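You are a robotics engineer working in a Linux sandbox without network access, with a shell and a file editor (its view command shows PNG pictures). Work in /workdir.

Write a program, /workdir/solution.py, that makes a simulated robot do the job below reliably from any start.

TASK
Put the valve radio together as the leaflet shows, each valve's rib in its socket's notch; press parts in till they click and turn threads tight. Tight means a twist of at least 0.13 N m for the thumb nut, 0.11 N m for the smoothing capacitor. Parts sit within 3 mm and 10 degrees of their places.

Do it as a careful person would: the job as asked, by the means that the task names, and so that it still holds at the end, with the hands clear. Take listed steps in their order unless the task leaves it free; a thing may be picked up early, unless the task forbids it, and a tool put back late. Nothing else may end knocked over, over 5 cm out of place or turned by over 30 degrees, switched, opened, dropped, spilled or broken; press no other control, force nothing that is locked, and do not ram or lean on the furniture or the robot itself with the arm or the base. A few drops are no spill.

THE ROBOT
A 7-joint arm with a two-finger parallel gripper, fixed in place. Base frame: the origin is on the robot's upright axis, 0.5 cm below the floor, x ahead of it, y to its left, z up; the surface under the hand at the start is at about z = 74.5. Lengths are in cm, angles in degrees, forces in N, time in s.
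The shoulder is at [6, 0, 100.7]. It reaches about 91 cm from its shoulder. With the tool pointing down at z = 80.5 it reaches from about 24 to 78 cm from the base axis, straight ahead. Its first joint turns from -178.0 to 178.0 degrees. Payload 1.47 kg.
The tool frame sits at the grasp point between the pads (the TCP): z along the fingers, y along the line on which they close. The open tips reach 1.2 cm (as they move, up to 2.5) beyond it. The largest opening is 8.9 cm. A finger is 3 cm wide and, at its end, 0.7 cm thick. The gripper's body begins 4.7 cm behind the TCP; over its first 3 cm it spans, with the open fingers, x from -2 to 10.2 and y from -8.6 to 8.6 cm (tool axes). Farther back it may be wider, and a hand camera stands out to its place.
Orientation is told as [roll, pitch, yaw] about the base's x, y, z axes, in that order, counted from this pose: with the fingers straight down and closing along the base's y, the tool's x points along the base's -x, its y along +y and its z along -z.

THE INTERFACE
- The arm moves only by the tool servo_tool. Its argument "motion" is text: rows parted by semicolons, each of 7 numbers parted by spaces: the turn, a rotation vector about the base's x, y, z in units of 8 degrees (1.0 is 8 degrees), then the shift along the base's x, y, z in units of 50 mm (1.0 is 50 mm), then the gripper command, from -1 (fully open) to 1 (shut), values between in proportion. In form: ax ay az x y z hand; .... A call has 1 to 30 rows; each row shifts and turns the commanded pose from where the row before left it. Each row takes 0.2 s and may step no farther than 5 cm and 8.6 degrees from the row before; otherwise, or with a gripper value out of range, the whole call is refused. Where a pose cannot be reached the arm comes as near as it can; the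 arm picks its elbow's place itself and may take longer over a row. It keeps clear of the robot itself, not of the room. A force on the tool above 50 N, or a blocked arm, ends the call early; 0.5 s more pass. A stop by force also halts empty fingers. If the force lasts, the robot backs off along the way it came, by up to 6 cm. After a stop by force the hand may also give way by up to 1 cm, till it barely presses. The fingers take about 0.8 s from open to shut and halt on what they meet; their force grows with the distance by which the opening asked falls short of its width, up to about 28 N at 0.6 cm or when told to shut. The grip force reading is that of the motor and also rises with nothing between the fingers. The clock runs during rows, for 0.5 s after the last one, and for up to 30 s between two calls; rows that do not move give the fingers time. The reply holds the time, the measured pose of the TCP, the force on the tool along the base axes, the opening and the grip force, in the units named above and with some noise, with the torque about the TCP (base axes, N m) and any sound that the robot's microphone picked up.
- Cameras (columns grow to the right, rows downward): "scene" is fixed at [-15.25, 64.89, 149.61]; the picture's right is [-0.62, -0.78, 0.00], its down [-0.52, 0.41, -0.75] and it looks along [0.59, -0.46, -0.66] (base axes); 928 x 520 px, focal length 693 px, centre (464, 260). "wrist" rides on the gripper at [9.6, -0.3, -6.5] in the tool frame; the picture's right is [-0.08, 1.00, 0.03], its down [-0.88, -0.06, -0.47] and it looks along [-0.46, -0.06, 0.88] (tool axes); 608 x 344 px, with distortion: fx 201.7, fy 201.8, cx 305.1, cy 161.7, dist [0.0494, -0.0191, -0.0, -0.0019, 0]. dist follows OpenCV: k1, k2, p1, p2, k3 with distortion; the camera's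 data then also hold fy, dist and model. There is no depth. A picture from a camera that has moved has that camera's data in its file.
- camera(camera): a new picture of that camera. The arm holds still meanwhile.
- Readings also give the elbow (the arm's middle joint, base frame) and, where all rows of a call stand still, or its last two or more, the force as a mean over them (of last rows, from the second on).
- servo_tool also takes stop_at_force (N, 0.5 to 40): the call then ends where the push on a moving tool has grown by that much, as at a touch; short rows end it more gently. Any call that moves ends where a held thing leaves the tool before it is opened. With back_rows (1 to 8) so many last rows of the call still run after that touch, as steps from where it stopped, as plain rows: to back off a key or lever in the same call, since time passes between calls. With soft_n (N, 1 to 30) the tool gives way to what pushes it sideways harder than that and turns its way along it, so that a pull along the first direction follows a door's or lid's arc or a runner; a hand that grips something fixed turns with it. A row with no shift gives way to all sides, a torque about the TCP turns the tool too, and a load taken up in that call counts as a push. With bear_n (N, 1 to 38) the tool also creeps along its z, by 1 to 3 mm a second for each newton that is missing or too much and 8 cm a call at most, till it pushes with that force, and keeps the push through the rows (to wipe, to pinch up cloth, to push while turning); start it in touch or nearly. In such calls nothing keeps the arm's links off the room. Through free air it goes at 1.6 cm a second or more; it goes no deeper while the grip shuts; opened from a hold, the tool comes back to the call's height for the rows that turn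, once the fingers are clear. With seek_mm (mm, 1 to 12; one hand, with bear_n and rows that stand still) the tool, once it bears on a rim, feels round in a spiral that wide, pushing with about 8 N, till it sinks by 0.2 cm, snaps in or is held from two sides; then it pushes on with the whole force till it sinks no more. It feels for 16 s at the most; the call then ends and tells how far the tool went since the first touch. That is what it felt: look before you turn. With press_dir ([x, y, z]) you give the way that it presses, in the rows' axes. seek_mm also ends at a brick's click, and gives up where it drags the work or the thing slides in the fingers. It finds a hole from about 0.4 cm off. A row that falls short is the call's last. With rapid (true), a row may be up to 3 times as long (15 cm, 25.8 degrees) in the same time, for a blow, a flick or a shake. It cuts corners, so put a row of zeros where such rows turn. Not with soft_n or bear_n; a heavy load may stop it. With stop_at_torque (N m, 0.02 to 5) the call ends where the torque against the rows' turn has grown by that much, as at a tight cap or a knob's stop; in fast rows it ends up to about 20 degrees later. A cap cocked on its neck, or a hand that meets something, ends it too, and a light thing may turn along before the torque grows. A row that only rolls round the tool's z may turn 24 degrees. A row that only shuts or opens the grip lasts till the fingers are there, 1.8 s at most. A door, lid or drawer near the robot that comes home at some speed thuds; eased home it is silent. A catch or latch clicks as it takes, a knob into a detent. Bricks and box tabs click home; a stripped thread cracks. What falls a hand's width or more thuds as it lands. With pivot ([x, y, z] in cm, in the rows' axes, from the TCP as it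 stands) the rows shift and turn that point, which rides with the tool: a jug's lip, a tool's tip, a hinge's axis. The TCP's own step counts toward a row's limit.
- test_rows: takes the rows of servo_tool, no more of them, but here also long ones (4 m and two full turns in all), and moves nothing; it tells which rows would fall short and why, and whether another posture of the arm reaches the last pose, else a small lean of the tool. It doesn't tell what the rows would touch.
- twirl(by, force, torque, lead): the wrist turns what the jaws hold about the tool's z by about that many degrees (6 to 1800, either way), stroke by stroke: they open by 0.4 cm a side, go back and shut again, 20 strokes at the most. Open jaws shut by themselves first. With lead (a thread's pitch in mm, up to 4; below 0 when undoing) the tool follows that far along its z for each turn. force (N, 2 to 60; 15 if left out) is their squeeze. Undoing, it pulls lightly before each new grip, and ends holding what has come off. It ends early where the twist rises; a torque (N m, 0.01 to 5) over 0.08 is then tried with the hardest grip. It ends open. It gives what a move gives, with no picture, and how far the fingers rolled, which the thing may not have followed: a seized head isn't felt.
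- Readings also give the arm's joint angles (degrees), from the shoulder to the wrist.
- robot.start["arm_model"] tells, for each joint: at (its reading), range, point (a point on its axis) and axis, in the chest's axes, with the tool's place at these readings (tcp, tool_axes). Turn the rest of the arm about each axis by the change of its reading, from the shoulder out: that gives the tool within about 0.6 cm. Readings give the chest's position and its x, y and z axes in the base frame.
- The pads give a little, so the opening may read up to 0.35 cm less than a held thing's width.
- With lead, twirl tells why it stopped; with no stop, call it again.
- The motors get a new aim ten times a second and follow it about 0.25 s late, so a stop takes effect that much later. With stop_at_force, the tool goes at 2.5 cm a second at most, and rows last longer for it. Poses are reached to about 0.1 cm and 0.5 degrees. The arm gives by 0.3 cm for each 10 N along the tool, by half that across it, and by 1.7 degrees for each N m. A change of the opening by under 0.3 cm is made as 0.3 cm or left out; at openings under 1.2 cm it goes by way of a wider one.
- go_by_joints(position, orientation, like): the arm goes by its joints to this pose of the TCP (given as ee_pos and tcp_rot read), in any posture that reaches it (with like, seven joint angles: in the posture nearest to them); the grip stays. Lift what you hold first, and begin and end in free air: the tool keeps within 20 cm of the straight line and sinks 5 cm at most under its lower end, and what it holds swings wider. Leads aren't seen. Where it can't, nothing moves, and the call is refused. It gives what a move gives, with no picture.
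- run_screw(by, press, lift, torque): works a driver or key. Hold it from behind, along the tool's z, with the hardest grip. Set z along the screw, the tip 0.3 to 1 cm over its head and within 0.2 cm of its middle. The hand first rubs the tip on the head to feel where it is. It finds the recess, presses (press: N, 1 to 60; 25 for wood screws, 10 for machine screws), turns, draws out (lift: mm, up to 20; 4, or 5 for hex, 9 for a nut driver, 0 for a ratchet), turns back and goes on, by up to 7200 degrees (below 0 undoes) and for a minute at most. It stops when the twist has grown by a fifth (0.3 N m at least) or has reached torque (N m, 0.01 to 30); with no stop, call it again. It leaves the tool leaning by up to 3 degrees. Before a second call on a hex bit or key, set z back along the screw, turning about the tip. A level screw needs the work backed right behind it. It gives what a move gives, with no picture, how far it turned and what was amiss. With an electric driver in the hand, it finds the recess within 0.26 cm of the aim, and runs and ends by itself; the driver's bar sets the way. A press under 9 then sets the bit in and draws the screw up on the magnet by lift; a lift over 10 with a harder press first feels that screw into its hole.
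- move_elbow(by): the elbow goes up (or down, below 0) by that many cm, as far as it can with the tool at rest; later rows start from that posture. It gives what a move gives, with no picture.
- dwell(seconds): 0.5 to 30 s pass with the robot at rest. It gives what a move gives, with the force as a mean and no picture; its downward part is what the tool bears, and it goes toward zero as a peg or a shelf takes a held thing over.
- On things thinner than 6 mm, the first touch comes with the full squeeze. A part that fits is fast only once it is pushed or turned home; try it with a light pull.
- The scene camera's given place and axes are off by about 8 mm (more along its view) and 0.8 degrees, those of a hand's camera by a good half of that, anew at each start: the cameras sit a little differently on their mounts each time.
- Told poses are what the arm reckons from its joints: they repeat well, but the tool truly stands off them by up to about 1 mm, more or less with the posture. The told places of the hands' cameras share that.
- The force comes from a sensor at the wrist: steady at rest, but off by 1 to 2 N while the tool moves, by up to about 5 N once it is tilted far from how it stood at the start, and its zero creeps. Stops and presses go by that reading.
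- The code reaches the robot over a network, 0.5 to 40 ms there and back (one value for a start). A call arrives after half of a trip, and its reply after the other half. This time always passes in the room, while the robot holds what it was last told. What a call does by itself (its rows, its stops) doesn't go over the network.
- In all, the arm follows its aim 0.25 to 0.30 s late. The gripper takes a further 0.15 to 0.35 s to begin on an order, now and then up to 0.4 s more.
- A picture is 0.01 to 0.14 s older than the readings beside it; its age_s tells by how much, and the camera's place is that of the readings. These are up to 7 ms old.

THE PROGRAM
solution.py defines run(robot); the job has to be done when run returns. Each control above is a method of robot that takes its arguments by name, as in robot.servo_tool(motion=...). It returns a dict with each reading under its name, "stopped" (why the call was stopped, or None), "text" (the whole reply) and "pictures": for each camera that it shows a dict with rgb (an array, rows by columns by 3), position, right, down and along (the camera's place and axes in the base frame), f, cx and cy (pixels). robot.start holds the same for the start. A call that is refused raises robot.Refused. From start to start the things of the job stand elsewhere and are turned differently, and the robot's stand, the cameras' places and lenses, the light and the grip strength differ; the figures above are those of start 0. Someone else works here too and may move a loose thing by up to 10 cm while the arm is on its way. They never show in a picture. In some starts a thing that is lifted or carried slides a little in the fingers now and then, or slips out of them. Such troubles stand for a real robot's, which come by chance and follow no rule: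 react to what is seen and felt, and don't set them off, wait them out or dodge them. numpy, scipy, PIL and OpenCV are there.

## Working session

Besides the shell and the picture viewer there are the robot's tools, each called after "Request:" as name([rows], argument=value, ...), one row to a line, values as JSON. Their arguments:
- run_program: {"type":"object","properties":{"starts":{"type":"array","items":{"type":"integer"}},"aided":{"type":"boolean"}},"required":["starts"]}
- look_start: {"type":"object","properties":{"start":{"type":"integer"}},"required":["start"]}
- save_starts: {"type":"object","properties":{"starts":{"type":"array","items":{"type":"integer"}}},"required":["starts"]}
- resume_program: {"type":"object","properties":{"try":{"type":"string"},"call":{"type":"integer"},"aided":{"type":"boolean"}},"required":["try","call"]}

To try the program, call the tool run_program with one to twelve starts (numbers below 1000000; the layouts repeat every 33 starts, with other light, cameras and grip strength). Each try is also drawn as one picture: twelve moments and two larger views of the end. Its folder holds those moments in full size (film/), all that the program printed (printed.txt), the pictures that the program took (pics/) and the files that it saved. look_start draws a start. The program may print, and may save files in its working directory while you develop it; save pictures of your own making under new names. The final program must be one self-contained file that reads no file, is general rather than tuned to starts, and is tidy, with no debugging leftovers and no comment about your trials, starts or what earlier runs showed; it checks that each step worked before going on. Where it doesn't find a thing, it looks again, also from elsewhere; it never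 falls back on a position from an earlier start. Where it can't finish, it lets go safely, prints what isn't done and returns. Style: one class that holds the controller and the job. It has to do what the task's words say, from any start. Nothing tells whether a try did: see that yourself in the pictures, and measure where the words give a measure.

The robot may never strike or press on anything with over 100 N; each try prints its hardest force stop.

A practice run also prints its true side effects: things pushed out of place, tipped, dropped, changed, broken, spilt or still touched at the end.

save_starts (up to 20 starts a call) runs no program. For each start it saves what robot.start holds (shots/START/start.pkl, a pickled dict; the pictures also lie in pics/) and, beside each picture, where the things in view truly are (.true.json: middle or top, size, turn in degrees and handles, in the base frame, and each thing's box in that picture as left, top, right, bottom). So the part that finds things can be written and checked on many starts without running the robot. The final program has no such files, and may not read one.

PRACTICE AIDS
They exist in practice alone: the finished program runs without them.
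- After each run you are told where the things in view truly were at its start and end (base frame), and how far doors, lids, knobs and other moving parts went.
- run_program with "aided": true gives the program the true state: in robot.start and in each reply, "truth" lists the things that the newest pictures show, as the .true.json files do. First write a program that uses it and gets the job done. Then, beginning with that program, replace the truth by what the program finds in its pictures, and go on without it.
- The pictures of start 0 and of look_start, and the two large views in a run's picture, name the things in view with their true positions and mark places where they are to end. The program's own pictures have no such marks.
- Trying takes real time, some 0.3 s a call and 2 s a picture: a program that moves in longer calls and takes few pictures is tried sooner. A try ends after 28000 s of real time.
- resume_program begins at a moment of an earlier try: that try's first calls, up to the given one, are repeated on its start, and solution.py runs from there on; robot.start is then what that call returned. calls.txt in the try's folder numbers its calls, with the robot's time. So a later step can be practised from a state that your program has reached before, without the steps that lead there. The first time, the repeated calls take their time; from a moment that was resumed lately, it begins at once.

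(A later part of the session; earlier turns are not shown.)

```bash
cd /workdir && cat src/a_geometry.py src/b_models.py
```

```text
"""Assembles the valve radio in the order of its leaflet.

Things are found by matching simple solid models to the hand camera's pictures.
A part that lies on its side is stood up first, then taken from above and mounted.
Lengths are in cm, angles in degrees, poses are 4 x 4 matrices in the base frame.
"""
import collections
import functools
import itertools
from types import SimpleNamespace as Record

import cv2
import numpy as np
from scipy import ndimage
from scipy.spatial.transform import Rotation

# ---------------------------------------------------------------- geometry

X, Y, Z = np.eye(3)
DOWN = np.diag([-1.0, 1.0, -1.0, 1.0])
inv = np.linalg.inv


def norm(v):
    return np.linalg.norm(v, axis=-1)


def unit(v):
    v = np.asarray(v, float)
    return v / np.maximum(norm(v), 1e-12)[..., None]


def wrap(angle):
    return (angle + 180) % 360 - 180


def heading(v):
    return np.degrees(np.arctan2(v[..., 1], v[..., 0]))


def lean(v):
    """The angle between a unit vector and the upright."""
    return np.degrees(np.arccos(np.clip(v[..., 2], -1, 1)))


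def shift(v):
    v = np.asarray(v, float)
    pose = np.tile(np.eye(4), v.shape[:-1] + (1, 1))
    pose[..., :3, 3] = v
    return pose


def turn(axis, angle=1.0):
    """The rotation(s) by the rotation vector axis * angle."""
    vec = np.asarray(axis, float) * np.asarray(angle, float)[..., None]
    pose = shift(0 * vec)
    matrices = Rotation.from_rotvec(vec.reshape(-1, 3), degrees=True).as_matrix()
    pose[..., :3, :3] = matrices.reshape(vec.shape + (3,))
    return pose


def grow(scale):
    return np.diag([scale, scale, scale, 1.0])


def apply(pose, points):
    return np.asarray(points) @ pose[:3, :3].T + pose[:3, 3]


def distance(a, b):
    return norm((a - b)[..., :3, 3])


def turn_between(a, b):
    """The rotation vector(s), in base axes, from pose a to pose b."""
    change = b[..., :3, :3] @ np.swapaxes(a[..., :3, :3], -1, -2)
    return Rotation.from_matrix(change).as_rotvec(degrees=True)


def turned(pose, axis, angle=1.0, about=None):
    """The pose turned round a base axis through a point (its own origin by default)."""
    about = pose[..., :3, 3] if about is None else np.asarray(about)
    return shift(about) @ turn(axis, angle) @ shift(-about) @ pose


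def blend(a, b, share):
    share = np.asarray(share, float)
    way = (b[..., :3, 3] - a[..., :3, 3]) * share[..., None]
    return shift(way) @ turned(a, turn_between(a, b), share)


def combos(*choices):
    """All combinations of the choices, as one array per choice."""
    return np.array(list(itertools.product(*choices)), float).T


# ---------------------------------------------------------------- models of the kit

# A colour's tones are logarithms: of its brightness, of red to green, and of yellow to blue.
TONE_MIX = np.float32([[1 / 3, 1, 0.5], [1 / 3, -1, 0.5], [1 / 3, 0, -1]])
# The range of each material's tones under white light. "mixed" marks what has no telling colour.
PAINTS = {
    "table": ((4.85, 5.55), (-0.03, 0.03), (-0.04, 0.04)),
    "deck": ((4.54, 5.34), (-0.04, 0.04), (-0.06, 0.06)),
    "black": ((3.00, 4.35), (-0.12, 0.30), (-0.25, 0.60)),
    "brown": ((3.10, 4.45), (-0.08, 0.40), (-0.20, 0.65)),
    "white": ((5.10, 5.70), (-0.06, 0.06), (-0.15, 0.07)),
    "slate": ((4.50, 5.20), (-0.08, 0.04), (-0.20, 0.00)),
    "grey": ((4.10, 5.10), (-0.10, 0.06), (-0.22, 0.03)),
    "red": ((3.65, 5.05), (0.50, 1.80), (0.05, 1.50)),
    "gold": ((4.00, 5.35), (0.03, 0.40), (0.42, 2.10)),
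    "brass": ((4.00, 5.60), (-0.02, 0.38), (0.30, 1.90)),
    "gilt": ((4.00, 5.90), (-0.06, 0.38), (0.16, 1.70)),
    "bore": ((3.00, 4.60), (-0.10, 0.60), (-0.10, 1.40)),
    "copper": ((3.85, 5.45), (0.22, 0.85), (0.33, 2.10)),
    "blue": ((3.75, 5.40), (-1.00, -0.06), (-1.50, -0.22)),
    "green": ((3.50, 5.10), (-1.00, -0.10), (-0.15, 0.55)),
    "cream": ((5.05, 5.70), (-0.04, 0.09), (-0.03, 0.24)),
    "steel": ((4.75, 5.70), (-0.05, 0.05), (-0.15, 0.07)),
    "glass": ((4.50, 5.40), (-0.05, 0.05), (-0.08, 0.08)),
    "anode": ((4.10, 4.90), (-0.06, 0.06), (-0.12, 0.08)),
    "shade": ((3.00, 4.75), (-0.10, 0.12), (-0.20, 0.20)),
    "wood": ((4.50, 5.40), (0.04, 0.33), (0.07, 0.58)),
    "mixed": ((3.00, 5.60), (-1.00, 1.00), (-1.00, 1.00)),
}
PAINT = {name: number for number, name in enumerate(PAINTS)}
PALE = ("table", "white", "cream", "steel", "anode", "mixed")
RANGES = np.float32(list(PAINTS.values()))
COLOURS = np.exp(RANGES.mean(2) @ inv(TONE_MIX)) - 20


def lathe(paint, *profile, at=(0, 0)):
    """A surface of revolution through points (radius, height)."""
    return [("cone", PAINT[paint], (*at, *a, *b)) for a, b in zip(profile, profile[1:])]


def rod(paint, radius, low, high, at=(0, 0)):
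    return lathe(paint, (0, low), (radius, low), (radius, high), (0, high), at=at)


def spot(paint, radius, height, at=(0, 0)):
    return lathe(paint, (radius, height + 0.015), (0, height + 0.015), at=at)


def brick(paint, length, width, low, high, at=(0, 0)):
    return [("box", PAINT[paint], (*at, (low + high) / 2, length / 2, width / 2, (high - low) / 2))]


def solid(pieces, spacing=0.2):
    """A model made of pieces, with sample points and tangents along its creases."""
    model = Record(spacing=spacing)
    for form in ("cone", "box"):
        chosen = [piece for piece in pieces if piece[0] == form]
        setattr(model, form, np.array([piece[2] for piece in chosen], float).reshape(-1, 6))
        setattr(model, form + "_paint", np.array([piece[1] for piece in chosen], int))
    points, tangents = [], []
    rims = np.concatenate([model.cone[:, :4], model.cone[:, [0, 1, 4, 5]]])
    for x, y, radius, z in np.unique(rims[rims[:, 2] > 0], axis=0):
        spin = turn(Z, np.linspace(0, 360, int(6.3 * radius / spacing) + 4, endpoint=False))
        points.append(spin[:, :3, 0] * radius + (x, y, z))
        tangents.append(spin[:, :3, 1])
    for box, axis, u, v in itertools.product(model.box, range(3), (-1, 1), (-1, 1)):
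        along = np.linspace(-1, 1, int(2 * box[3 + axis] / spacing) + 2)[1:-1]
        corner = np.roll(np.c_[along, 0 * along + u, 0 * along + v], axis, 1)
        points.append(box[:3] + corner * box[3:])
        tangents.append(0 * corner + np.eye(3)[axis])
    model.points, model.tangents = np.concatenate(points), np.concatenate(tangents)
    model.low, model.high = model.points.min(0), model.points.max(0)
    model.middle, model.length = (model.low + model.high) / 2, model.high[2] - model.low[2]
    model.cone[model.cone[:, 3] == model.cone[:, 5], 5] += 0.005
    return model


DECK = 4.0
SOCKETS = [("grey", (-14.6, 6.8)), ("grey", (-8.2, 6.8)), ("red", (-1.8, 6.8)),
           ("gold", (4.6, 6.8)), ("clear", (13.4, 0.0))]
FRAMES = [(-11.4, 0.5), (-5.0, 0.5)]
BOSS, SELECTOR, FUSE_CLIP = (1.4, 0.5), (7.0, 0.5), (13.5, -6.6)
POSTS = [(-15.6, -6.2), (7.6, -6.2)]
SPINDLES = [(-10.8, -6.2), (2.8, -6.2)]
LAMPS = [(-6.2, -6.2), (-1.8, -6.2)]
TRANSFORMER, DIAL = (13.8, 6.8), (-4.0, -6.2)
BLOCK_TOP, REST_TOP = 1.5, 1.27
BLOCK_HOLES = {"capacitor": (6.0, 2.2), "plug": (-0.2, -2.2)}


def chassis_model():
    pieces = brick("deck", 36, 20, 0, DECK)
    pieces += brick("black", 5.96, 3.34, DECK, 9.37, TRANSFORMER)
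    pieces += brick("black", 3.4, 5.15, 5.05, 8.35, TRANSFORMER)
    for kind, (x, y) in SOCKETS:
        pieces += spot({"grey": "slate", "clear": "black"}.get(kind, kind), 2.4, DECK, (x, y))
        pieces += lathe("brown", (1.68, DECK), (1.68, 5.16), (1.33, 5.1), (1.3, DECK), at=(x, y))
        pieces += brick("white", 0.47, 1.42, DECK, DECK + 0.03, (x, y - 2.39))
    for x, y in FRAMES:
        for side in (-1.275, 1.275):
            pieces += brick("brown", 3, 0.45, DECK, 4.82, (x, y + side))
            pieces += brick("brown", 0.45, 3, DECK, 4.82, (x + side, y))
    pieces += lathe("brown", (1.3, DECK), (1.3, 4.97), (0.84, 4.9), (0.85, DECK), at=BOSS)
    pieces += rod("brown", 1.38, DECK, 4.9, SELECTOR)
    pieces += brick("brown", 4.8, 1.8, DECK, 4.33, FUSE_CLIP)
    for side in (-1, 1):
        x, y = FUSE_CLIP
        pieces += brick("brass", 0.6, 1.2, 4.33, 4.8, (x + 1.38 * side, y))
        pieces += brick("brass", 0.22, 0.8, 4.33, 5.23, (x + 2.09 * side, y))
        for end in (-1.38, 1.38):
            pieces += brick("brass", 0.6, 0.26, 4.33, 5.25, (x + end, y + 0.71 * side))
    for post, spindle, lamp in zip(POSTS, SPINDLES, LAMPS):
        pieces += rod("brass", 0.585, DECK, 7.4, post) + rod("steel", 0.23, 7.4, 8.8, post)
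        pieces += rod("steel", 1.1, DECK, 5.4, spindle) + rod("brass", 0.3, 5.4, 9.3, spindle)
        pieces += rod("brass", 0.59, DECK, 5, lamp) + rod("white", 0.63, 5.1, 6.15, lamp)
    return solid(pieces, 0.55)


def valve_model(paint, length, *bulb):
    pieces = rod("black", 1.2, 0, 2.2) + lathe(paint, (1.2, 2.2), *bulb, (0.02, length))
    if paint == "glass":
        pieces += spot("anode", 1.19, 2.2) + rod("mixed", 0.45, 2.2, 3.6)
        pieces += rod("anode", 0.76, 3.6, 6.3) + rod("mixed", 1.05, 6.3, 6.4)
    return solid(pieces)


def block_model():
    pieces = brick("wood", 17, 9.6, 0, BLOCK_TOP)
    pieces += spot("brown", 0.87, BLOCK_TOP, BLOCK_HOLES["capacitor"])
    pieces += spot("brown", 1.0, BLOCK_TOP, BLOCK_HOLES["plug"])
    for side in (-1.2, 1.2):
        pieces += brick("wood", 3.0, 0.6, BLOCK_TOP, 1.95, (-6.5, side))
    return solid(pieces, 0.4)


def dial_model():
    pieces = brick("brown", 26, 4.8, 0, 0.5) + brick("mixed", 12, 3.8, 0.4, 0.51)
    for x, _ in POSTS + SPINDLES:
        pieces += spot("black", 0.36, 0.5, (x - DIAL[0], 0))
    return solid(pieces, 0.4)


MODELS = {
    "block": block_model(),
    "dial": dial_model(),
    "rest": solid(brick("wood", 14.2, 1.2, 0, 0.3) + brick("wood", 1.3, 6, 0, REST_TOP, (-7.7, 0))
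                  + brick("wood", 1.3, 6, 0, REST_TOP, (7.7, 0)), 0.4),
    "chassis": chassis_model(),
    "leaflet": solid(brick("white", 30, 37, -1, 0.4, (0, 18.5)), 2),
    "wall": solid(brick("white", 300, 20, 0, 150, (0, 58)), 50),
    "grey": valve_model("grey", 5.8, (1.28, 3.1), (1.33, 4.5), (1.1, 5.2), (0.55, 5.7)),
    "red": valve_model("red", 6.8, (1.46, 3.1), (1.5, 5.5), (1.09, 6.43), (0.45, 6.77)),
    "gold": valve_model("gold", 7.6, (1.6, 3.27), (1.65, 6.3), (1.29, 7.15), (0.5, 7.55)),
    "clear": valve_model("glass", 8.6, (1.7, 4.2), (1.8, 5.6), (1.25, 7.8), (0.8, 8.4)),
    "rib": solid(rod("black", 1.2, 0, 2.2) + brick("white", 0.4, 0.4, 0.02, 2.18, (0, -1.39))
                 + lathe("mixed", (1.2, 2.2), (1.65, 3.3), (1.65, 6), (0, 6)), 0.12),
    "shield": solid(rod("steel", 1.88, 0, 6.6) + spot("black", 0.89, 6.6)
                    + spot("shade", 1.7, -0.04)),
    "can": solid(brick("brown", 2, 2, 0, 0.8) + brick("copper", 2.94, 2.7, 0.82, 6.03)
                 + brick("copper", 2.7, 2.94, 0.82, 6.03) + spot("anode", 0.36, 6.03)),
    "capacitor": solid(rod("steel", 0.8, 0, 0.9) + spot("steel", 1.2, 6.7)
                       + lathe("blue", (0, 0.9), (1.4, 0.9), (1.4, 6.5), (1.2, 6.7))),
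    "plug": solid(rod("brass", 0.19, 0, 0.85, (-0.75, 0)) + rod("brass", 0.19, 0, 0.85, (0.75, 0))
                  + rod("green", 1.3, 0.85, 1.75) + brick("green", 2.15, 1.12, 1.75, 3.2), 0.15),
    "fuse": solid(rod("steel", 0.5, -1.85, -1) + lathe("white", (0.48, -1), (0.48, 1))
                  + rod("steel", 0.5, 1, 1.85), 0.15),
    "nut": solid(rod("gilt", 0.98, 0, 1.2) + spot("bore", 0.23, 1.2) + spot("bore", 0.23, -0.04),
                 0.12),
    "knob": solid(lathe("cream", (0, 0), (1.4, 0), (1.4, 1.6), (1.15, 1.9), (0, 1.9))
                  + spot("gilt", 0.7, 1.9) + spot("bore", 0.33, -0.04), 0.15),
}
VALVES = ("grey", "red", "gold", "clear")
# The leaflet's steps: a part's kind, and its place on the chassis.
STEPS = ([(kind, (*at, DECK)) for kind, at in SOCKETS]
         + [("shield", (*at, DECK)) for kind, at in SOCKETS if kind == "grey"]
         + [("can", (*at, 4.06)) for at in FRAMES]
         + [("capacitor", (*BOSS, 4.1)), ("fuse", (*FUSE_CLIP, 5.3)), ("plug", (*SELECTOR, 4.15))]
         + [("dial", (*DIAL, 7.4))] + [("nut", (*at, 7.9)) for at in POSTS]
         + [("knob", (*at, 8.1)) for at in SPINDLES])
KIT = ["block"] + [kind for kind, _ in STEPS]
LARGE = ("block", "dial", "rest")
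# The ways in which a part can rest, other than upright: its tilt and its roll about its own axis.
LYING = {"grey": [(89, 0)], "red": [(87, 0)], "gold": [(89, 0)], "clear": [(84, 0)],
         "can": [(90, 0)], "capacitor": [(90, 0), (180, 0)], "fuse": [(90, 0)],
         "plug": [(95, 0), (95, 45), (95, 90), (95, 135), (117, 0), (34, 0)]}
FALLEN = {"shield": [(90, 0), (180, 0)], "knob": [(90, 0), (180, 0)], "nut": [(90, 0)],
          "can": [(180, 0)]}
# How far the fit of a part that may not rest flat can stray, in place and in turn.
ASKEW = (1, 1, 0.8, 15, 15, 12)
LEAST_GRADE = {"fuse": 0.2, "clear": 0.28, "knob": 0.28}
# How each part is handled: its width between the pads, the height on it of a grip from the side,
# the height of the finger tips in a grip from above, how deep it goes into its seat, how much of
# that may be left for pressing or turning, and the least turn after which it fits its seat again.
Form = collections.namedtuple("Form", "width side tips entry firm repeat")
HANDLING = {
    "grey": Form(2.65, 3.9, 3.0, 1.16, 0.6, 360),
    "red": Form(3.0, 4.5, 3.6, 1.16, 0.6, 360),
    "gold": Form(3.3, 5.0, 4.3, 1.16, 0.6, 360),
    "clear": Form(3.6, 5.2, 4.6, 1.16, 0.6, 360),
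    "shield": Form(3.77, 5.0, 4.4, 5.8, 0.6, 20),
    "can": Form(3.0, 4.4, 4.0, 0.76, 0.36, 90),
    "capacitor": Form(2.8, 5.0, 4.7, 0.87, 0.75, 20),
    "fuse": Form(1.0, 0.0, -0.05, 0.6, 0.8, 180),
    "plug": Form(2.6, 1.3, 1.95, 0.75, 0.45, 180),
    "dial": Form(4.8, 0.25, -0.3, 1.9, 0.6, 360),
    "nut": Form(1.87, 0.7, 0.25, 0.9, 0.65, 20),
    "knob": Form(2.8, 1.0, 0.4, 1.2, 0.65, 20),
}
CLICKING = (*VALVES, "can", "fuse", "plug", "knob")
# From ample to scant: how much wider than a part the fingers open, and the room left round them.
MARGINS = [(1.4, 0.4), (1.0, 0.25), (0.7, 0.1), (0.6, -0.1), (0.6, -0.35)]
TIGHT = {"nut": 0.13, "capacitor": 0.11}


def resting(kind, tilt=0, roll=0):
    """A part's pose at rest, with its middle over the origin."""
    model, pose = MODELS[kind], turn(X, tilt) @ turn(Z, roll)
    return shift([*-apply(pose, model.middle)[:2], -apply(pose, model.points)[:, 2].min()]) @ pose



def stances(kind, ground, fallen):
    """The poses in which a part may be found on a ground, each with its odds."""
    usual = [(0, 0)] * (kind != "fuse") + LYING.get(kind, [])
    for tilt, roll in usual + FALLEN.get(kind, []) * fallen:
        lifts = [0.0]
        if kind == "dial":
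            lifts = [0.0, REST_TOP, 3.5] if fallen else [REST_TOP]
        elif ground == "wood":
            lifts = [0.4 * (kind == "fuse") - 0.85 * (tilt == 0 and kind in BLOCK_HOLES)]
        for lift in lifts:
            yield shift(lift * Z) @ resting(kind, tilt, roll), 1 if (tilt, roll) in usual else 0.8
```

```bash
cd /workdir && cat src/h_parts.py src/g_survey.py src/e_arm.py
```

```text
    def middle(self, thing):
        return apply(thing.pose, MODELS[thing.kind].middle * self.scale)

    def refine(self, thing, pictures, reaches=(9, 5, 3, 2), spread=None, frame=None):
        """A thing's pose as the pictures show it, with a grade from 0 to 1 for how well it fits."""
        model, size, middle = MODELS[thing.kind], grow(self.scale), self.middle(thing)
        if len(pictures) > 1:
            pictures = [p for p in pictures if sample(p, p.cover, middle[None, None])[1].all()]
        pictures = sorted(pictures, key=lambda p: norm(p.pose[:3, 3] - middle))[:4]
        if not pictures:
            return Record(kind=thing.kind, pose=thing.pose, grade=0.0, support=0.0, views=0)
        others = [self.around(picture, thing) for picture in pictures]
        if spread is None:
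            tilt = 0.01 if lean(thing.pose[:3, 2]) < 1 else 6
            askew = self.on_deck(middle) or (thing.kind == "dial" and self.setbacks)
            spread = ASKEW if askew else (1, 1, 0.2, tilt, tilt, 12)
        frame = shift(middle) if frame is None else frame

        def moved(x):
            return frame @ shift(x[:3]) @ turn(x[3:]) @ inv(frame) @ thing.pose

        paints, colours = colours_seen(pictures, model, thing.pose @ size, others)
        local = self.palette.colours.copy()
        for paint in np.unique(paints):
            local[paint] = 0.3 * local[paint] + 0.7 * np.median(colours[paints == paint], 0)
        fit = fit_edges(pictures, model, lambda x, picture: inv(picture.pose) @ moved(x) @ size,
                        others, spread, palette_of(local), reaches)
        paints, colours = colours_seen(pictures, model, moved(fit.x) @ size, others)
        grade = fit.support * agreement(paints, colours, self.chart)
        if thing.kind == "fuse":
            grade *= np.mean([ridge(picture, moved(fit.x)) for picture in pictures])
        elif thing.kind == "nut":
            grade *= brassiness(colours[paints == PAINT["gilt"]])
        elif thing.kind == "shield" and abs(thing.pose[2, 2]) < 0.7:  # its holes need not be dark
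            grade = max(grade, 0.5 * fit.support)
        return Record(kind=thing.kind, pose=moved(fit.x), grade=grade, support=fit.support, views=len(pictures), fit=fit)  #dev
        return Record(kind=thing.kind, pose=moved(fit.x), grade=grade, support=fit.support,
                      views=len(pictures))

    def map_table(self, pictures):
        """Notes where the table is bare, and how far each point lies inside its edge."""
        self.plan = level_grid(self.chassis.pose[:2, 3], 75, 0.5, self.table)
        image = plan_view(pictures, [picture.image for picture in pictures], self.plan, 16)[0]
        miss = (tones(cv2.blur(image, (3, 3))) - tones(self.palette.colours[0])) / (0.6, 0.09, 0.12)
        labels = ndimage.label(ndimage.binary_opening(norm(miss) < 1, iterations=3))[0]
        bare = labels == np.bincount(labels[labels > 0]).argmax()
        top = cv2.fillConvexPoly(0 * np.uint8(bare), cv2.convexHull(cv2.findNonZero(np.uint8(bare))), 1)
        self.inland = (ndimage.distance_transform_edt(top) - ndimage.distance_transform_edt(1 - top)) / 2

    def from_edge(self, points):
        at = (points - self.plan[0, 0]) / 0.5
        return ndimage.map_coordinates(self.inland, [at[..., 1], at[..., 0]], order=1, mode="nearest")

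    def over(self, thing, points):
        """Which of the points lie within a thing's outline, as seen from above."""
        local = apply(inv(thing.pose), points)[..., :2] / self.scale
        return np.all(np.abs(local) < MODELS[thing.kind].high[:2], -1)

    def on_deck(self, points):
        return self.over(self.chassis, points)

    def grounds(self, grid, fallen=False):
        """What a part may rest on: paint, height, and the points of the grid that are open."""
        behind = np.array([apply(inv(board.pose), grid) for board in self.loose("leaflet")])
        hidden = np.any((behind[..., 2] < 1) & (np.abs(behind[..., 0]) < 16), 0)
        grounds = [("table", 0.0, (self.from_edge(grid) > 0.4) & ~hidden)]
        for thing in self.things:
            if thing.kind == "block":
                grounds.append(("wood", BLOCK_TOP, self.over(thing, grid)))
            elif fallen and thing.kind == "chassis":
                grounds.append(("deck", DECK + 0.3, self.over(thing, grid)))
            elif fallen and thing.kind == "dial":
                height = 7.9 if hasattr(thing, "seat") else REST_TOP + 0.5
                grounds.append(("brown", height, self.over(thing, grid)))
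        for _, height, inside in grounds:
            points = grid.reshape(-1, 1, 3) + (height * self.scale + 1.6) * Z
            inside &= self.room(points, 0.0, slack=99).reshape(inside.shape) > 0.4
        return [ground for ground in grounds if ground[2].any()]

    def foreseen(self, picture):
        """The paints that each pixel may show, by what is known to be about there."""
        scene = [self.shown(picture, thing) for thing in self.things
                 if thing.kind not in ("leaflet", "wall")]
        paints = cast(scene, self.lens.rays.reshape(-1, 3))[1].reshape(self.lens.rays.shape[:2])
        paints = cv2.resize(np.uint8(paints), self.lens.size, interpolation=cv2.INTER_NEAREST)
        return np.array([np.roll(paints, (u, v), (0, 1)) for u in (-2, 2) for v in (-2, 2)])

    def candidates(self, kinds, pictures, middle, half, spare=2, fallen=False):
        """Graded guesses, the best first, at parts of these kinds round a point of the table."""
        step = 0.3 if half > 9 else 0.2
        grid = level_grid(middle, half, step, self.table)
        codes = [colour_codes(picture.image) for picture in pictures]
        known = [self.foreseen(picture) for picture in pictures]
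        novel = [1 - 0.85 * self.chart[pair].max(0) for pair in zip(known, codes)]

        @functools.cache
        def layer(faint, paint, height):
            def plan(maps):
                return plan_view(pictures, maps, grid + height * Z, 2 if "dial" in kinds else 6)[0]

            if faint and list(PAINTS)[paint] in PALE:
                bare = plan(np.float32(~paints.any(0)) for paints in known)
                return bare * relief(plan(picture.image for picture in pictures), step)
            return plan(self.chart[paint, code] * weight for code, weight in zip(codes, novel))

        found = []
        grounds = self.grounds(grid, fallen) if pictures else []
        for kind, (ground, floor, allowed) in itertools.product(set(kinds), grounds):
            faint = fallen and ground == "table" and kind in ("knob", "fuse")
            count = kinds.count(kind) + spare * (ground in ("table", "deck")) + faint * half // 3
            layers = functools.partial(layer, faint)
            for rest, odds in stances(kind, ground, fallen):
                rest = grow(self.scale) @ shift(floor * Z) @ rest
                for score, pose in propose(kind, rest, layers, grid, allowed,
                                           self.palette.contrast[PAINT[ground]], count):
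                    guess = self.refine(Record(kind=kind, pose=pose @ grow(1 / self.scale)), pictures)
                    guess.rank = guess.grade * score * odds
                    guess.score = score  #dev
                    found.append(guess)
        return sorted(found, key=lambda guess: -guess.rank)

    def missing(self):
        kinds = list(KIT)
        for thing in self.things:
            if thing.kind in kinds:
                kinds.remove(thing.kind)
        return kinds

    def is_new(self, guess):
        """Whether a guess is of a missing kind, and clear of the things that are known and of
        what only looks like a part: the table's bright edge, or where the fingers found nothing."""
        model, middle = MODELS[guess.kind], self.middle(guess)
        if guess.kind == "fuse" and self.from_edge(middle[None])[0] < 1.8:
            return False
        if sum(norm(middle - place) < 1 for place in self.blanks) > 1:
            return False
        spine = np.linspace(0.2, 0.8, 3)[:, None] * (model.high - model.low) * Z + model.low * Z
        spine = apply(guess.pose, spine * self.scale)[None]
        below = [thing for thing in self.things if thing.kind in ("block", "chassis")]
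        return guess.kind in self.missing() and self.room(spine, 0.0, below, 99)[0] > 0

    def take_stock(self, pictures, middle, half):
        """Adds the missing things that the pictures show; a doubtful one gets a close look."""
        for least, kinds, spare in ((0.5, LARGE, 2), (0.1, LARGE, 2), (0.52, KIT, 2), (0.2, KIT, 3),
                                    (0.1, KIT, 5)):
            kinds, misses = [kind for kind in self.missing() if kind in kinds], []
            for guess in kinds and self.candidates(kinds, pictures, middle, half, spare,
                                                   self.setbacks > 0):
                at = self.middle(guess)
                tried = [norm(at - place) < 3 for kind, place in misses if kind == guess.kind]
                if guess.grade > least and self.is_new(guess) and not any(tried) and len(tried) < 3:
                    if guess.grade < 0.5 or guess.views < 2 or guess.kind == "clear":
                        misses.append((guess.kind, at))
                        guess = self.close_look(guess)
                    if guess and self.is_new(guess):
                        self.things.append(guess)
                        log("stock", guess.kind, guess.grade, self.middle(guess), lean(guess.pose[:3, 2]))  #dev

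    def close_views(self, thing):
        """Pictures from near by, towards a lying part's two ends or from both sides."""
        middle, axis = self.middle(thing), thing.pose[:3, 2]
        bearing = heading(axis) if lean(axis) > 45 else heading(middle - self.shoulder) + 90
        away = 13 + 0.6 * norm(MODELS[thing.kind].high - MODELS[thing.kind].middle)
        return self.looks((middle, away, bearing, slant) for slant in (32, -32))

    def second_thoughts(self, part, pictures):
        """The best fit to a fallen part: it may lie farther along, the other way round, or lean."""
        axis, points = part.pose[:3, 2], MODELS[part.kind].points * self.scale

        def refit(angle, way, *freedom):
            pose = turned(part.pose, unit(np.cross(axis, Z)), angle, self.middle(part))
            rise = apply(part.pose, points)[:, 2].min() - apply(pose, points)[:, 2].min()
            guess = Record(kind=part.kind, pose=shift(way * axis + rise * Z) @ pose)
            return self.refine(guess, pictures, *freedom)

        flat = best_graded([part, *map(refit, *combos((0, 180), (-0.8, 0, 0.8)))])
        leaning = [refit(angle, 0, (12, 8, 5, 3, 2), ASKEW) for angle in
                   (-30, -15, 15, 30, 150, 165, 195, 210) if part.kind != "clear"]
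        return best_graded([flat] + [seen for seen in leaning if seen.support > flat.support + 0.2])

    def close_look(self, guess, again=True):
        """The thing that is near a guess, if close pictures show one of its kind."""
        known = any(guess is thing for thing in self.things)
        self.things.append(guess)
        pictures = self.close_views(guess)
        self.forget(guess)
        large = guess.kind in LARGE
        best = self.refine(guess, pictures)
        for found in self.candidates([guess.kind], pictures, self.middle(guess), 16 if large else 7,
                                     0 if large else 1, self.setbacks > 0)[:1]:
            best = found if found.grade > best.grade - 0.1 else best
        if self.setbacks and best.grade < 0.45 and 45 < lean(best.pose[:3, 2]) < 135:
            best = self.second_thoughts(best, pictures)
        keep_look(self, guess, pictures, best)  #dev
        aslant = abs(best.pose[:3, 2] @ guess.pose[:3, 2]) < 0.8
        moved = aslant or norm(self.middle(best) - self.middle(guess)) > 2
        if best.grade < LEAST_GRADE.get(guess.kind, 0.33) * (0.7 if known and not moved else 1):
            return None
        best.pictures = pictures
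        return self.close_look(best, False) if again and moved else best

    def survey(self, offset=0.0):
        """Looks over the table round the chassis, row by row, for whatever is missing."""
        spots = [(x * way + offset, y + offset / 2, 0) for y, way in ((-10, 1), (7, -1), (24, 1))
                 for x in (-46, -24, -2, 20, 42)]
        pictures = self.looks((spot, 26) for spot in apply(self.chassis.pose, spots))
        self.map_table(pictures + self.overview)
        if not offset: keep("low", pictures); keep_state(self)  #dev
        self.take_stock(pictures, self.chassis.pose[:3, 3], 64)

    # ---- finding the things

    def spot_at(self, radius, bearing):
        """The point of the table at that distance and bearing from the shoulder."""
        return np.r_[self.shoulder[:2], self.table] + radius * turn(Z, bearing)[:3, 0]

    def calibrate(self, pictures, reaches):
        """Fits the chassis's place and size, the table's height and the camera's mount at once."""
        pose, scale, mount = self.chassis.pose, self.scale, self.eye_fix

        def bracket(x):
            return mount @ shift(x[5:8]) @ turn(x[8:11])

        def place(x, picture):
            moved = shift(x[:3]) @ pose @ turn(Z, x[3])
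            return inv(picture.told @ bracket(x)) @ moved @ grow(scale + x[4])

        fit = fit_edges(pictures, MODELS["chassis"], place,
                        [self.around(picture, self.chassis) for picture in pictures],
                        [1, 1, 1, 3, 0.03, 0.3, 0.3, 0.7, 0.3, 0.3, 0.3], self.palette, reaches)
        self.chassis.pose = shift(fit.x[:3]) @ pose @ turn(Z, fit.x[3])
        self.table, self.scale, self.eye_fix = self.chassis.pose[2, 3], scale + fit.x[4], bracket(fit.x)
        for picture in pictures:
            self.develop(picture)
        log("calibrate", fit.support, fit.x, fit.doubt * 10)  #dev
        return fit.support

    def balance(self, pictures):
        """Takes the colour cast from the grey deck, then the colour of the table round it."""
        grid = level_grid((0, 0), 40, 0.5, 0)
        edge = (np.abs(grid[..., :2]) - (18, 10)).max(-1)
        grid[edge < 0, 2] = DECK
        plan, weight = plan_view(pictures, [np.float32(picture.rgb) for picture in pictures],
                                 apply(self.chassis.pose, grid * self.scale))
        deck = np.median(plan[(edge < -1) & (weight > 0.01)], 0)
        self.gain = (COLOURS[PAINT["deck"]] + 20) / (deck + 20)
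        beside = (edge > 3) & (np.abs(grid[..., 1] - 5) < 15) & (weight > 0.001)
        table = commonest(true_colours(cv2.blur(plan, (3, 3))[beside], self.gain))
        self.palette = palette_of(np.vstack([table, COLOURS[1:]]))
        self.chart = likeness_chart(table)
        for picture in pictures:
            self.develop(picture)

    def place_leaflet(self, pictures, margin):
        """Covers the leaflet with two overlapping boards, which reach a margin beyond its sides."""
        self.sheet = spot_leaflet(pictures, self.chassis.pose)
        for side in (-1, 1):
            offset = leaflet_side(pictures, self.sheet, side) + margin - 15 * self.scale
            self.things.append(Record(kind="leaflet", pose=self.sheet @ shift(side * offset * X)))

    def find_chassis(self):
        pictures, self.things, self.unknown_height = [], [], 30.0
        for radius, bearings in ((40, (60, 15, -30)), (52, (-55, -10, 35, 80))):
            pictures += [self.look_at(self.spot_at(radius, bearing), 44) for bearing in bearings]
            score, pose = spot_chassis(pictures, self.shoulder, self.table, self.palette)
            log("chassis", score, pose[:3, 3], heading(pose[:3, 0]))  #dev
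            if score > 0.5:
                break
        else:
            raise RuntimeError("the chassis was not found")
        self.chassis = Record(kind="chassis", pose=pose)
        walls = [Record(kind="wall", pose=pose @ turn(Z, angle)) for angle in (-15, 15)]
        self.things = [self.chassis] + walls
        self.balance(pictures)
        self.calibrate(pictures, (5, 3, 2))
        keep("high", pictures)  #dev
        pose, along = self.chassis.pose, heading(self.chassis.pose[:3, 0])
        fronts = [self.look_at(apply(pose, (side * 4, 14, 8)), 42, along - 90 + side * 25, 40)
                  for side in (1, 0, -1)]
        self.place_leaflet(fronts, 3.0)
        self.unknown_height = 9.0
        close = [self.look_at(apply(pose, (x, 1, DECK)), 19, along + bearing, slant, along + spin)
                 for x, bearing, slant, spin in ((-7, 225, 40, 225), (-3, 180, 20, 180), (0, 90, 25, 90),
                                                 (3, 0, 20, 0), (5, -45, 40, -45))]
        self.forget(*self.loose("leaflet"))
        self.balance(pictures + close)
        if not any(self.calibrate(pictures + fronts + close, (reach, 10, 6, 3, 2)) > 0.6
                   for reach in (14, 20, 28)):
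            raise RuntimeError("the chassis does not look as it should")
        self.place_leaflet(fronts, 1.0)
        keep("fronts", fronts); keep("close", close)  #dev
        self.overview = [self.develop(picture) for picture in pictures]
        self.map_table(self.overview)

# ---------------------------------------------------------------- the arm and its room

WIDEST = 8.9


def arm_of(start):
    model, chest = start["arm_model"], shift(start["chest position"])
    chest[:3, :3] = np.transpose(start["chest axes"])
    tool = shift(model["tcp"])
    tool[:3, :3] = Rotation.from_matrix(np.transpose(model["tool_axes"])).as_matrix()
    return Record(at=np.array(model["at"]), range=np.array(model["range"]), tool=chest @ tool,
                  points=apply(chest, model["point"]), axes=unit(model["axis"] @ chest[:3, :3].T))


def forward(arm, joints):
    """The tool's poses, and the joints' points and axes, for rows of joint angles."""
    steps = shift(arm.points) @ turn(arm.axes, joints - arm.at) @ shift(-arm.points)
    links = np.stack(list(itertools.accumulate(steps.swapaxes(0, 1), np.matmul)), 1)
    points = (links[..., :3, :3] @ arm.points[..., None])[..., 0] + links[..., :3, 3]
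    return links[:, -1] @ arm.tool, points, (links[..., :3, :3] @ arm.axes[..., None])[..., 0]


def inverse(arm, poses, joints=None):
    """Joint angles with a high elbow for the tool's poses, and which of them are reached."""
    if joints is None:
        wrist = poses[:, :3, 3] - 24.7 * poses[:, :3, 2] - arm.points[0]
        joints = np.tile([0, 0, 0, 110.0, 0, 70, 0], (len(poses), 1))
        joints[:, 0] = heading(wrist)
        joints[:, 1] = np.clip((norm(wrist[:, :2]) - 42) * 1.3, -40, 45)
        joints[:, 3] -= joints[:, 1]
        rest = inv(forward(arm, joints)[0]) @ poses
        joints[:, 6] = heading(np.c_[rest[:, 0, 0] + rest[:, 1, 1], rest[:, 1, 0] - rest[:, 0, 1]])
    joints = np.broadcast_to(joints, (len(poses), 7))
    ease = np.array([1, 1, 0.15, 1, 1, 1, 1])
    for _ in range(22):
        reached, points, axes = forward(arm, joints)
        error = np.c_[(poses - reached)[:, :3, 3] / 30, np.radians(turn_between(reached, poses))]
        rates = np.concatenate([np.cross(axes, reached[:, None, :3, 3] - points) / 30, axes], 2)
        rates *= ease[:, None]
        effort = np.linalg.solve(rates.swapaxes(1, 2) @ rates + 1e-3 * np.eye(6), error[..., None])
        step = np.degrees(rates @ effort)[..., 0] * ease
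        step /= np.maximum(1, np.abs(step).max(1, keepdims=True) / 20)
        joints = np.clip(joints + step, arm.range[:, 0] + 4, arm.range[:, 1] - 4)
    free = (joints[:, 0] < 104) & (joints[:, 3] > 32) & (fold(joints) < 177)
    return joints, free & (np.abs(joints[:, 6]) < 169) & (norm(error) < 2e-3)


def fold(joints):
    """How far the forearm is folded towards the shoulder, which it meets at about 180."""
    return joints[:, 3] + np.maximum(joints[:, [2, 4]], 0) @ (0.45, 0.08)


def strain(joints):
    """How awkward postures are: near a stop, stretched, folded or with a straight wrist."""
    waist, shoulder, _, elbow, twist, wrist, roll = joints.T
    excess = [(50 - elbow) / 15, (elbow - 150) / 15, (abs(twist) - 110) / 30, (20 - wrist) / 30,
              (abs(roll) - 145) / 15, (-30 - shoulder) / 10, (fold(joints) - 169) / 4,
              (waist + 0.6 * np.maximum(roll - 110, 0) - 97) / 10]
    return np.clip(excess, 0, 2).sum(0)


def arm_balls(arm, joints):
    """Balls that cover the forearm and the wrist."""
    _, points, axes = forward(arm, joints)
    wrist, flange = points[:, 5], points[:, 6]
    balls = [(wrist - axes[:, 4] * back, 6.8) for back in (5, 11, 18, 26, 34)]
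    balls += [(wrist + axes[:, 5] * side, 5.5) for side in (-4, 4)]
    balls += [(flange + axes[:, 6] * out, size) for out, size in ((-9.7, 5.5), (-5.7, 5), (-1.5, 4.6))]
    return np.stack([centre for centre, _ in balls], 1), np.array([size for _, size in balls])


def tip(width):
    """How far the finger tips reach beyond the TCP at an opening."""
    return np.sqrt(5.5 ** 2 - (width / 2 - 0.9) ** 2) - 3.0


def hand_balls(width, eye):
    """Balls (x, y, z, radius) in the tool's frame that cover the hand and its camera."""
    width = min(width, WIDEST)
    finger = [(x, 0.35, -z, 0.36) for x in (-1.2, -0.4, 0.4, 1.2) for z in (0.3, 1.1, 1.9, 2.7)]
    finger += [(x * side, *ball) for side in (-1, 1) for x, ball in
               ((0.8, (0.7, -3.7, 0.75)), (0.8, (1.3, -4.8, 1.0)), (0.5, (2.6, -6.1, 1.3)))]
    half = [ball + (0, width / 2, tip(width), 0) for ball in np.array(finger)]
    half += [(0, 0.3 * width + 4, tip(width) - 8.3, 1.8), (0, 2.2, -6.8, 2.2), (0, 2.8, -9.5, 3)]
    case = eye + (0.6, 0, -1)
    half += [(-4.4, 0.8, z, 1.5) for z in (-8.8, -10.5, -12.2)] + [(0, 3.3, -6.6, 1.9)]
    middle = [(0, 0, -6.8, 2.2), (0, 0, -10.5, 3.6), (0, 0, -13, 4.4), (0, -5.3, -17, 1.3)]
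    middle += [(2.6, 0, -6.6, 1.9), (5, 0, -7.4, 2), (*case, 2.9)]
    middle += [(*(case + ((3.5, 0, -14) - case) * share), 1.6) for share in (0.35, 0.6, 0.85)]
    return np.concatenate([half, np.array(half) * (1, -1, 1, 1), middle])


def hand_model(width):
    """The fingers and the palm, a little too large, as they hide things from the camera."""
    pieces, end = brick("mixed", 5, 12, -14, -4.6), tip(width)
    for side in (-1, 1):
        pieces += brick("mixed", 3.4, 1.4, end - 3.2, end + 0.2, (0, side * (width / 2 + 0.55)))
        pieces += brick("mixed", 3.6, 2.4, end - 5, end - 2.8, (0, side * (width / 2 + 1.05)))
        pieces += brick("mixed", 3.6, 4.6, -9, end - 4.4, (0, side * (width / 2 + 1.9)))
    return solid(pieces, 1)


def box_gap(offsets, half):
    out = np.abs(offsets) - half
    return norm(np.maximum(out, 0)) + np.minimum(out.max(-1), 0)


def gap_to(model, points, sizes):
    """The room between balls, given in a model's frame, and that model."""
    gaps = box_gap(points - model.middle, model.high - model.middle) - sizes
    near = gaps < 2.5
    if near.any():
        close = points[near][:, None]
        x, y, r0, z0, r1, z1 = model.cone[model.cone[:, 5] - model.cone[:, 3] > 0.05].T
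        round_ = np.stack([np.hypot(close[..., 0] - x, close[..., 1] - y),
                           close[..., 2] - (z0 + z1) / 2], -1)
        pieces = np.c_[box_gap(close - model.box[:, :3], model.box[:, 3:]),
                       box_gap(round_, np.c_[np.maximum(r0, r1), (z1 - z0) / 2])]
        gaps[near] = np.minimum(pieces.min(1) - np.broadcast_to(sizes, near.shape)[near], 2.5)
    return gaps
```

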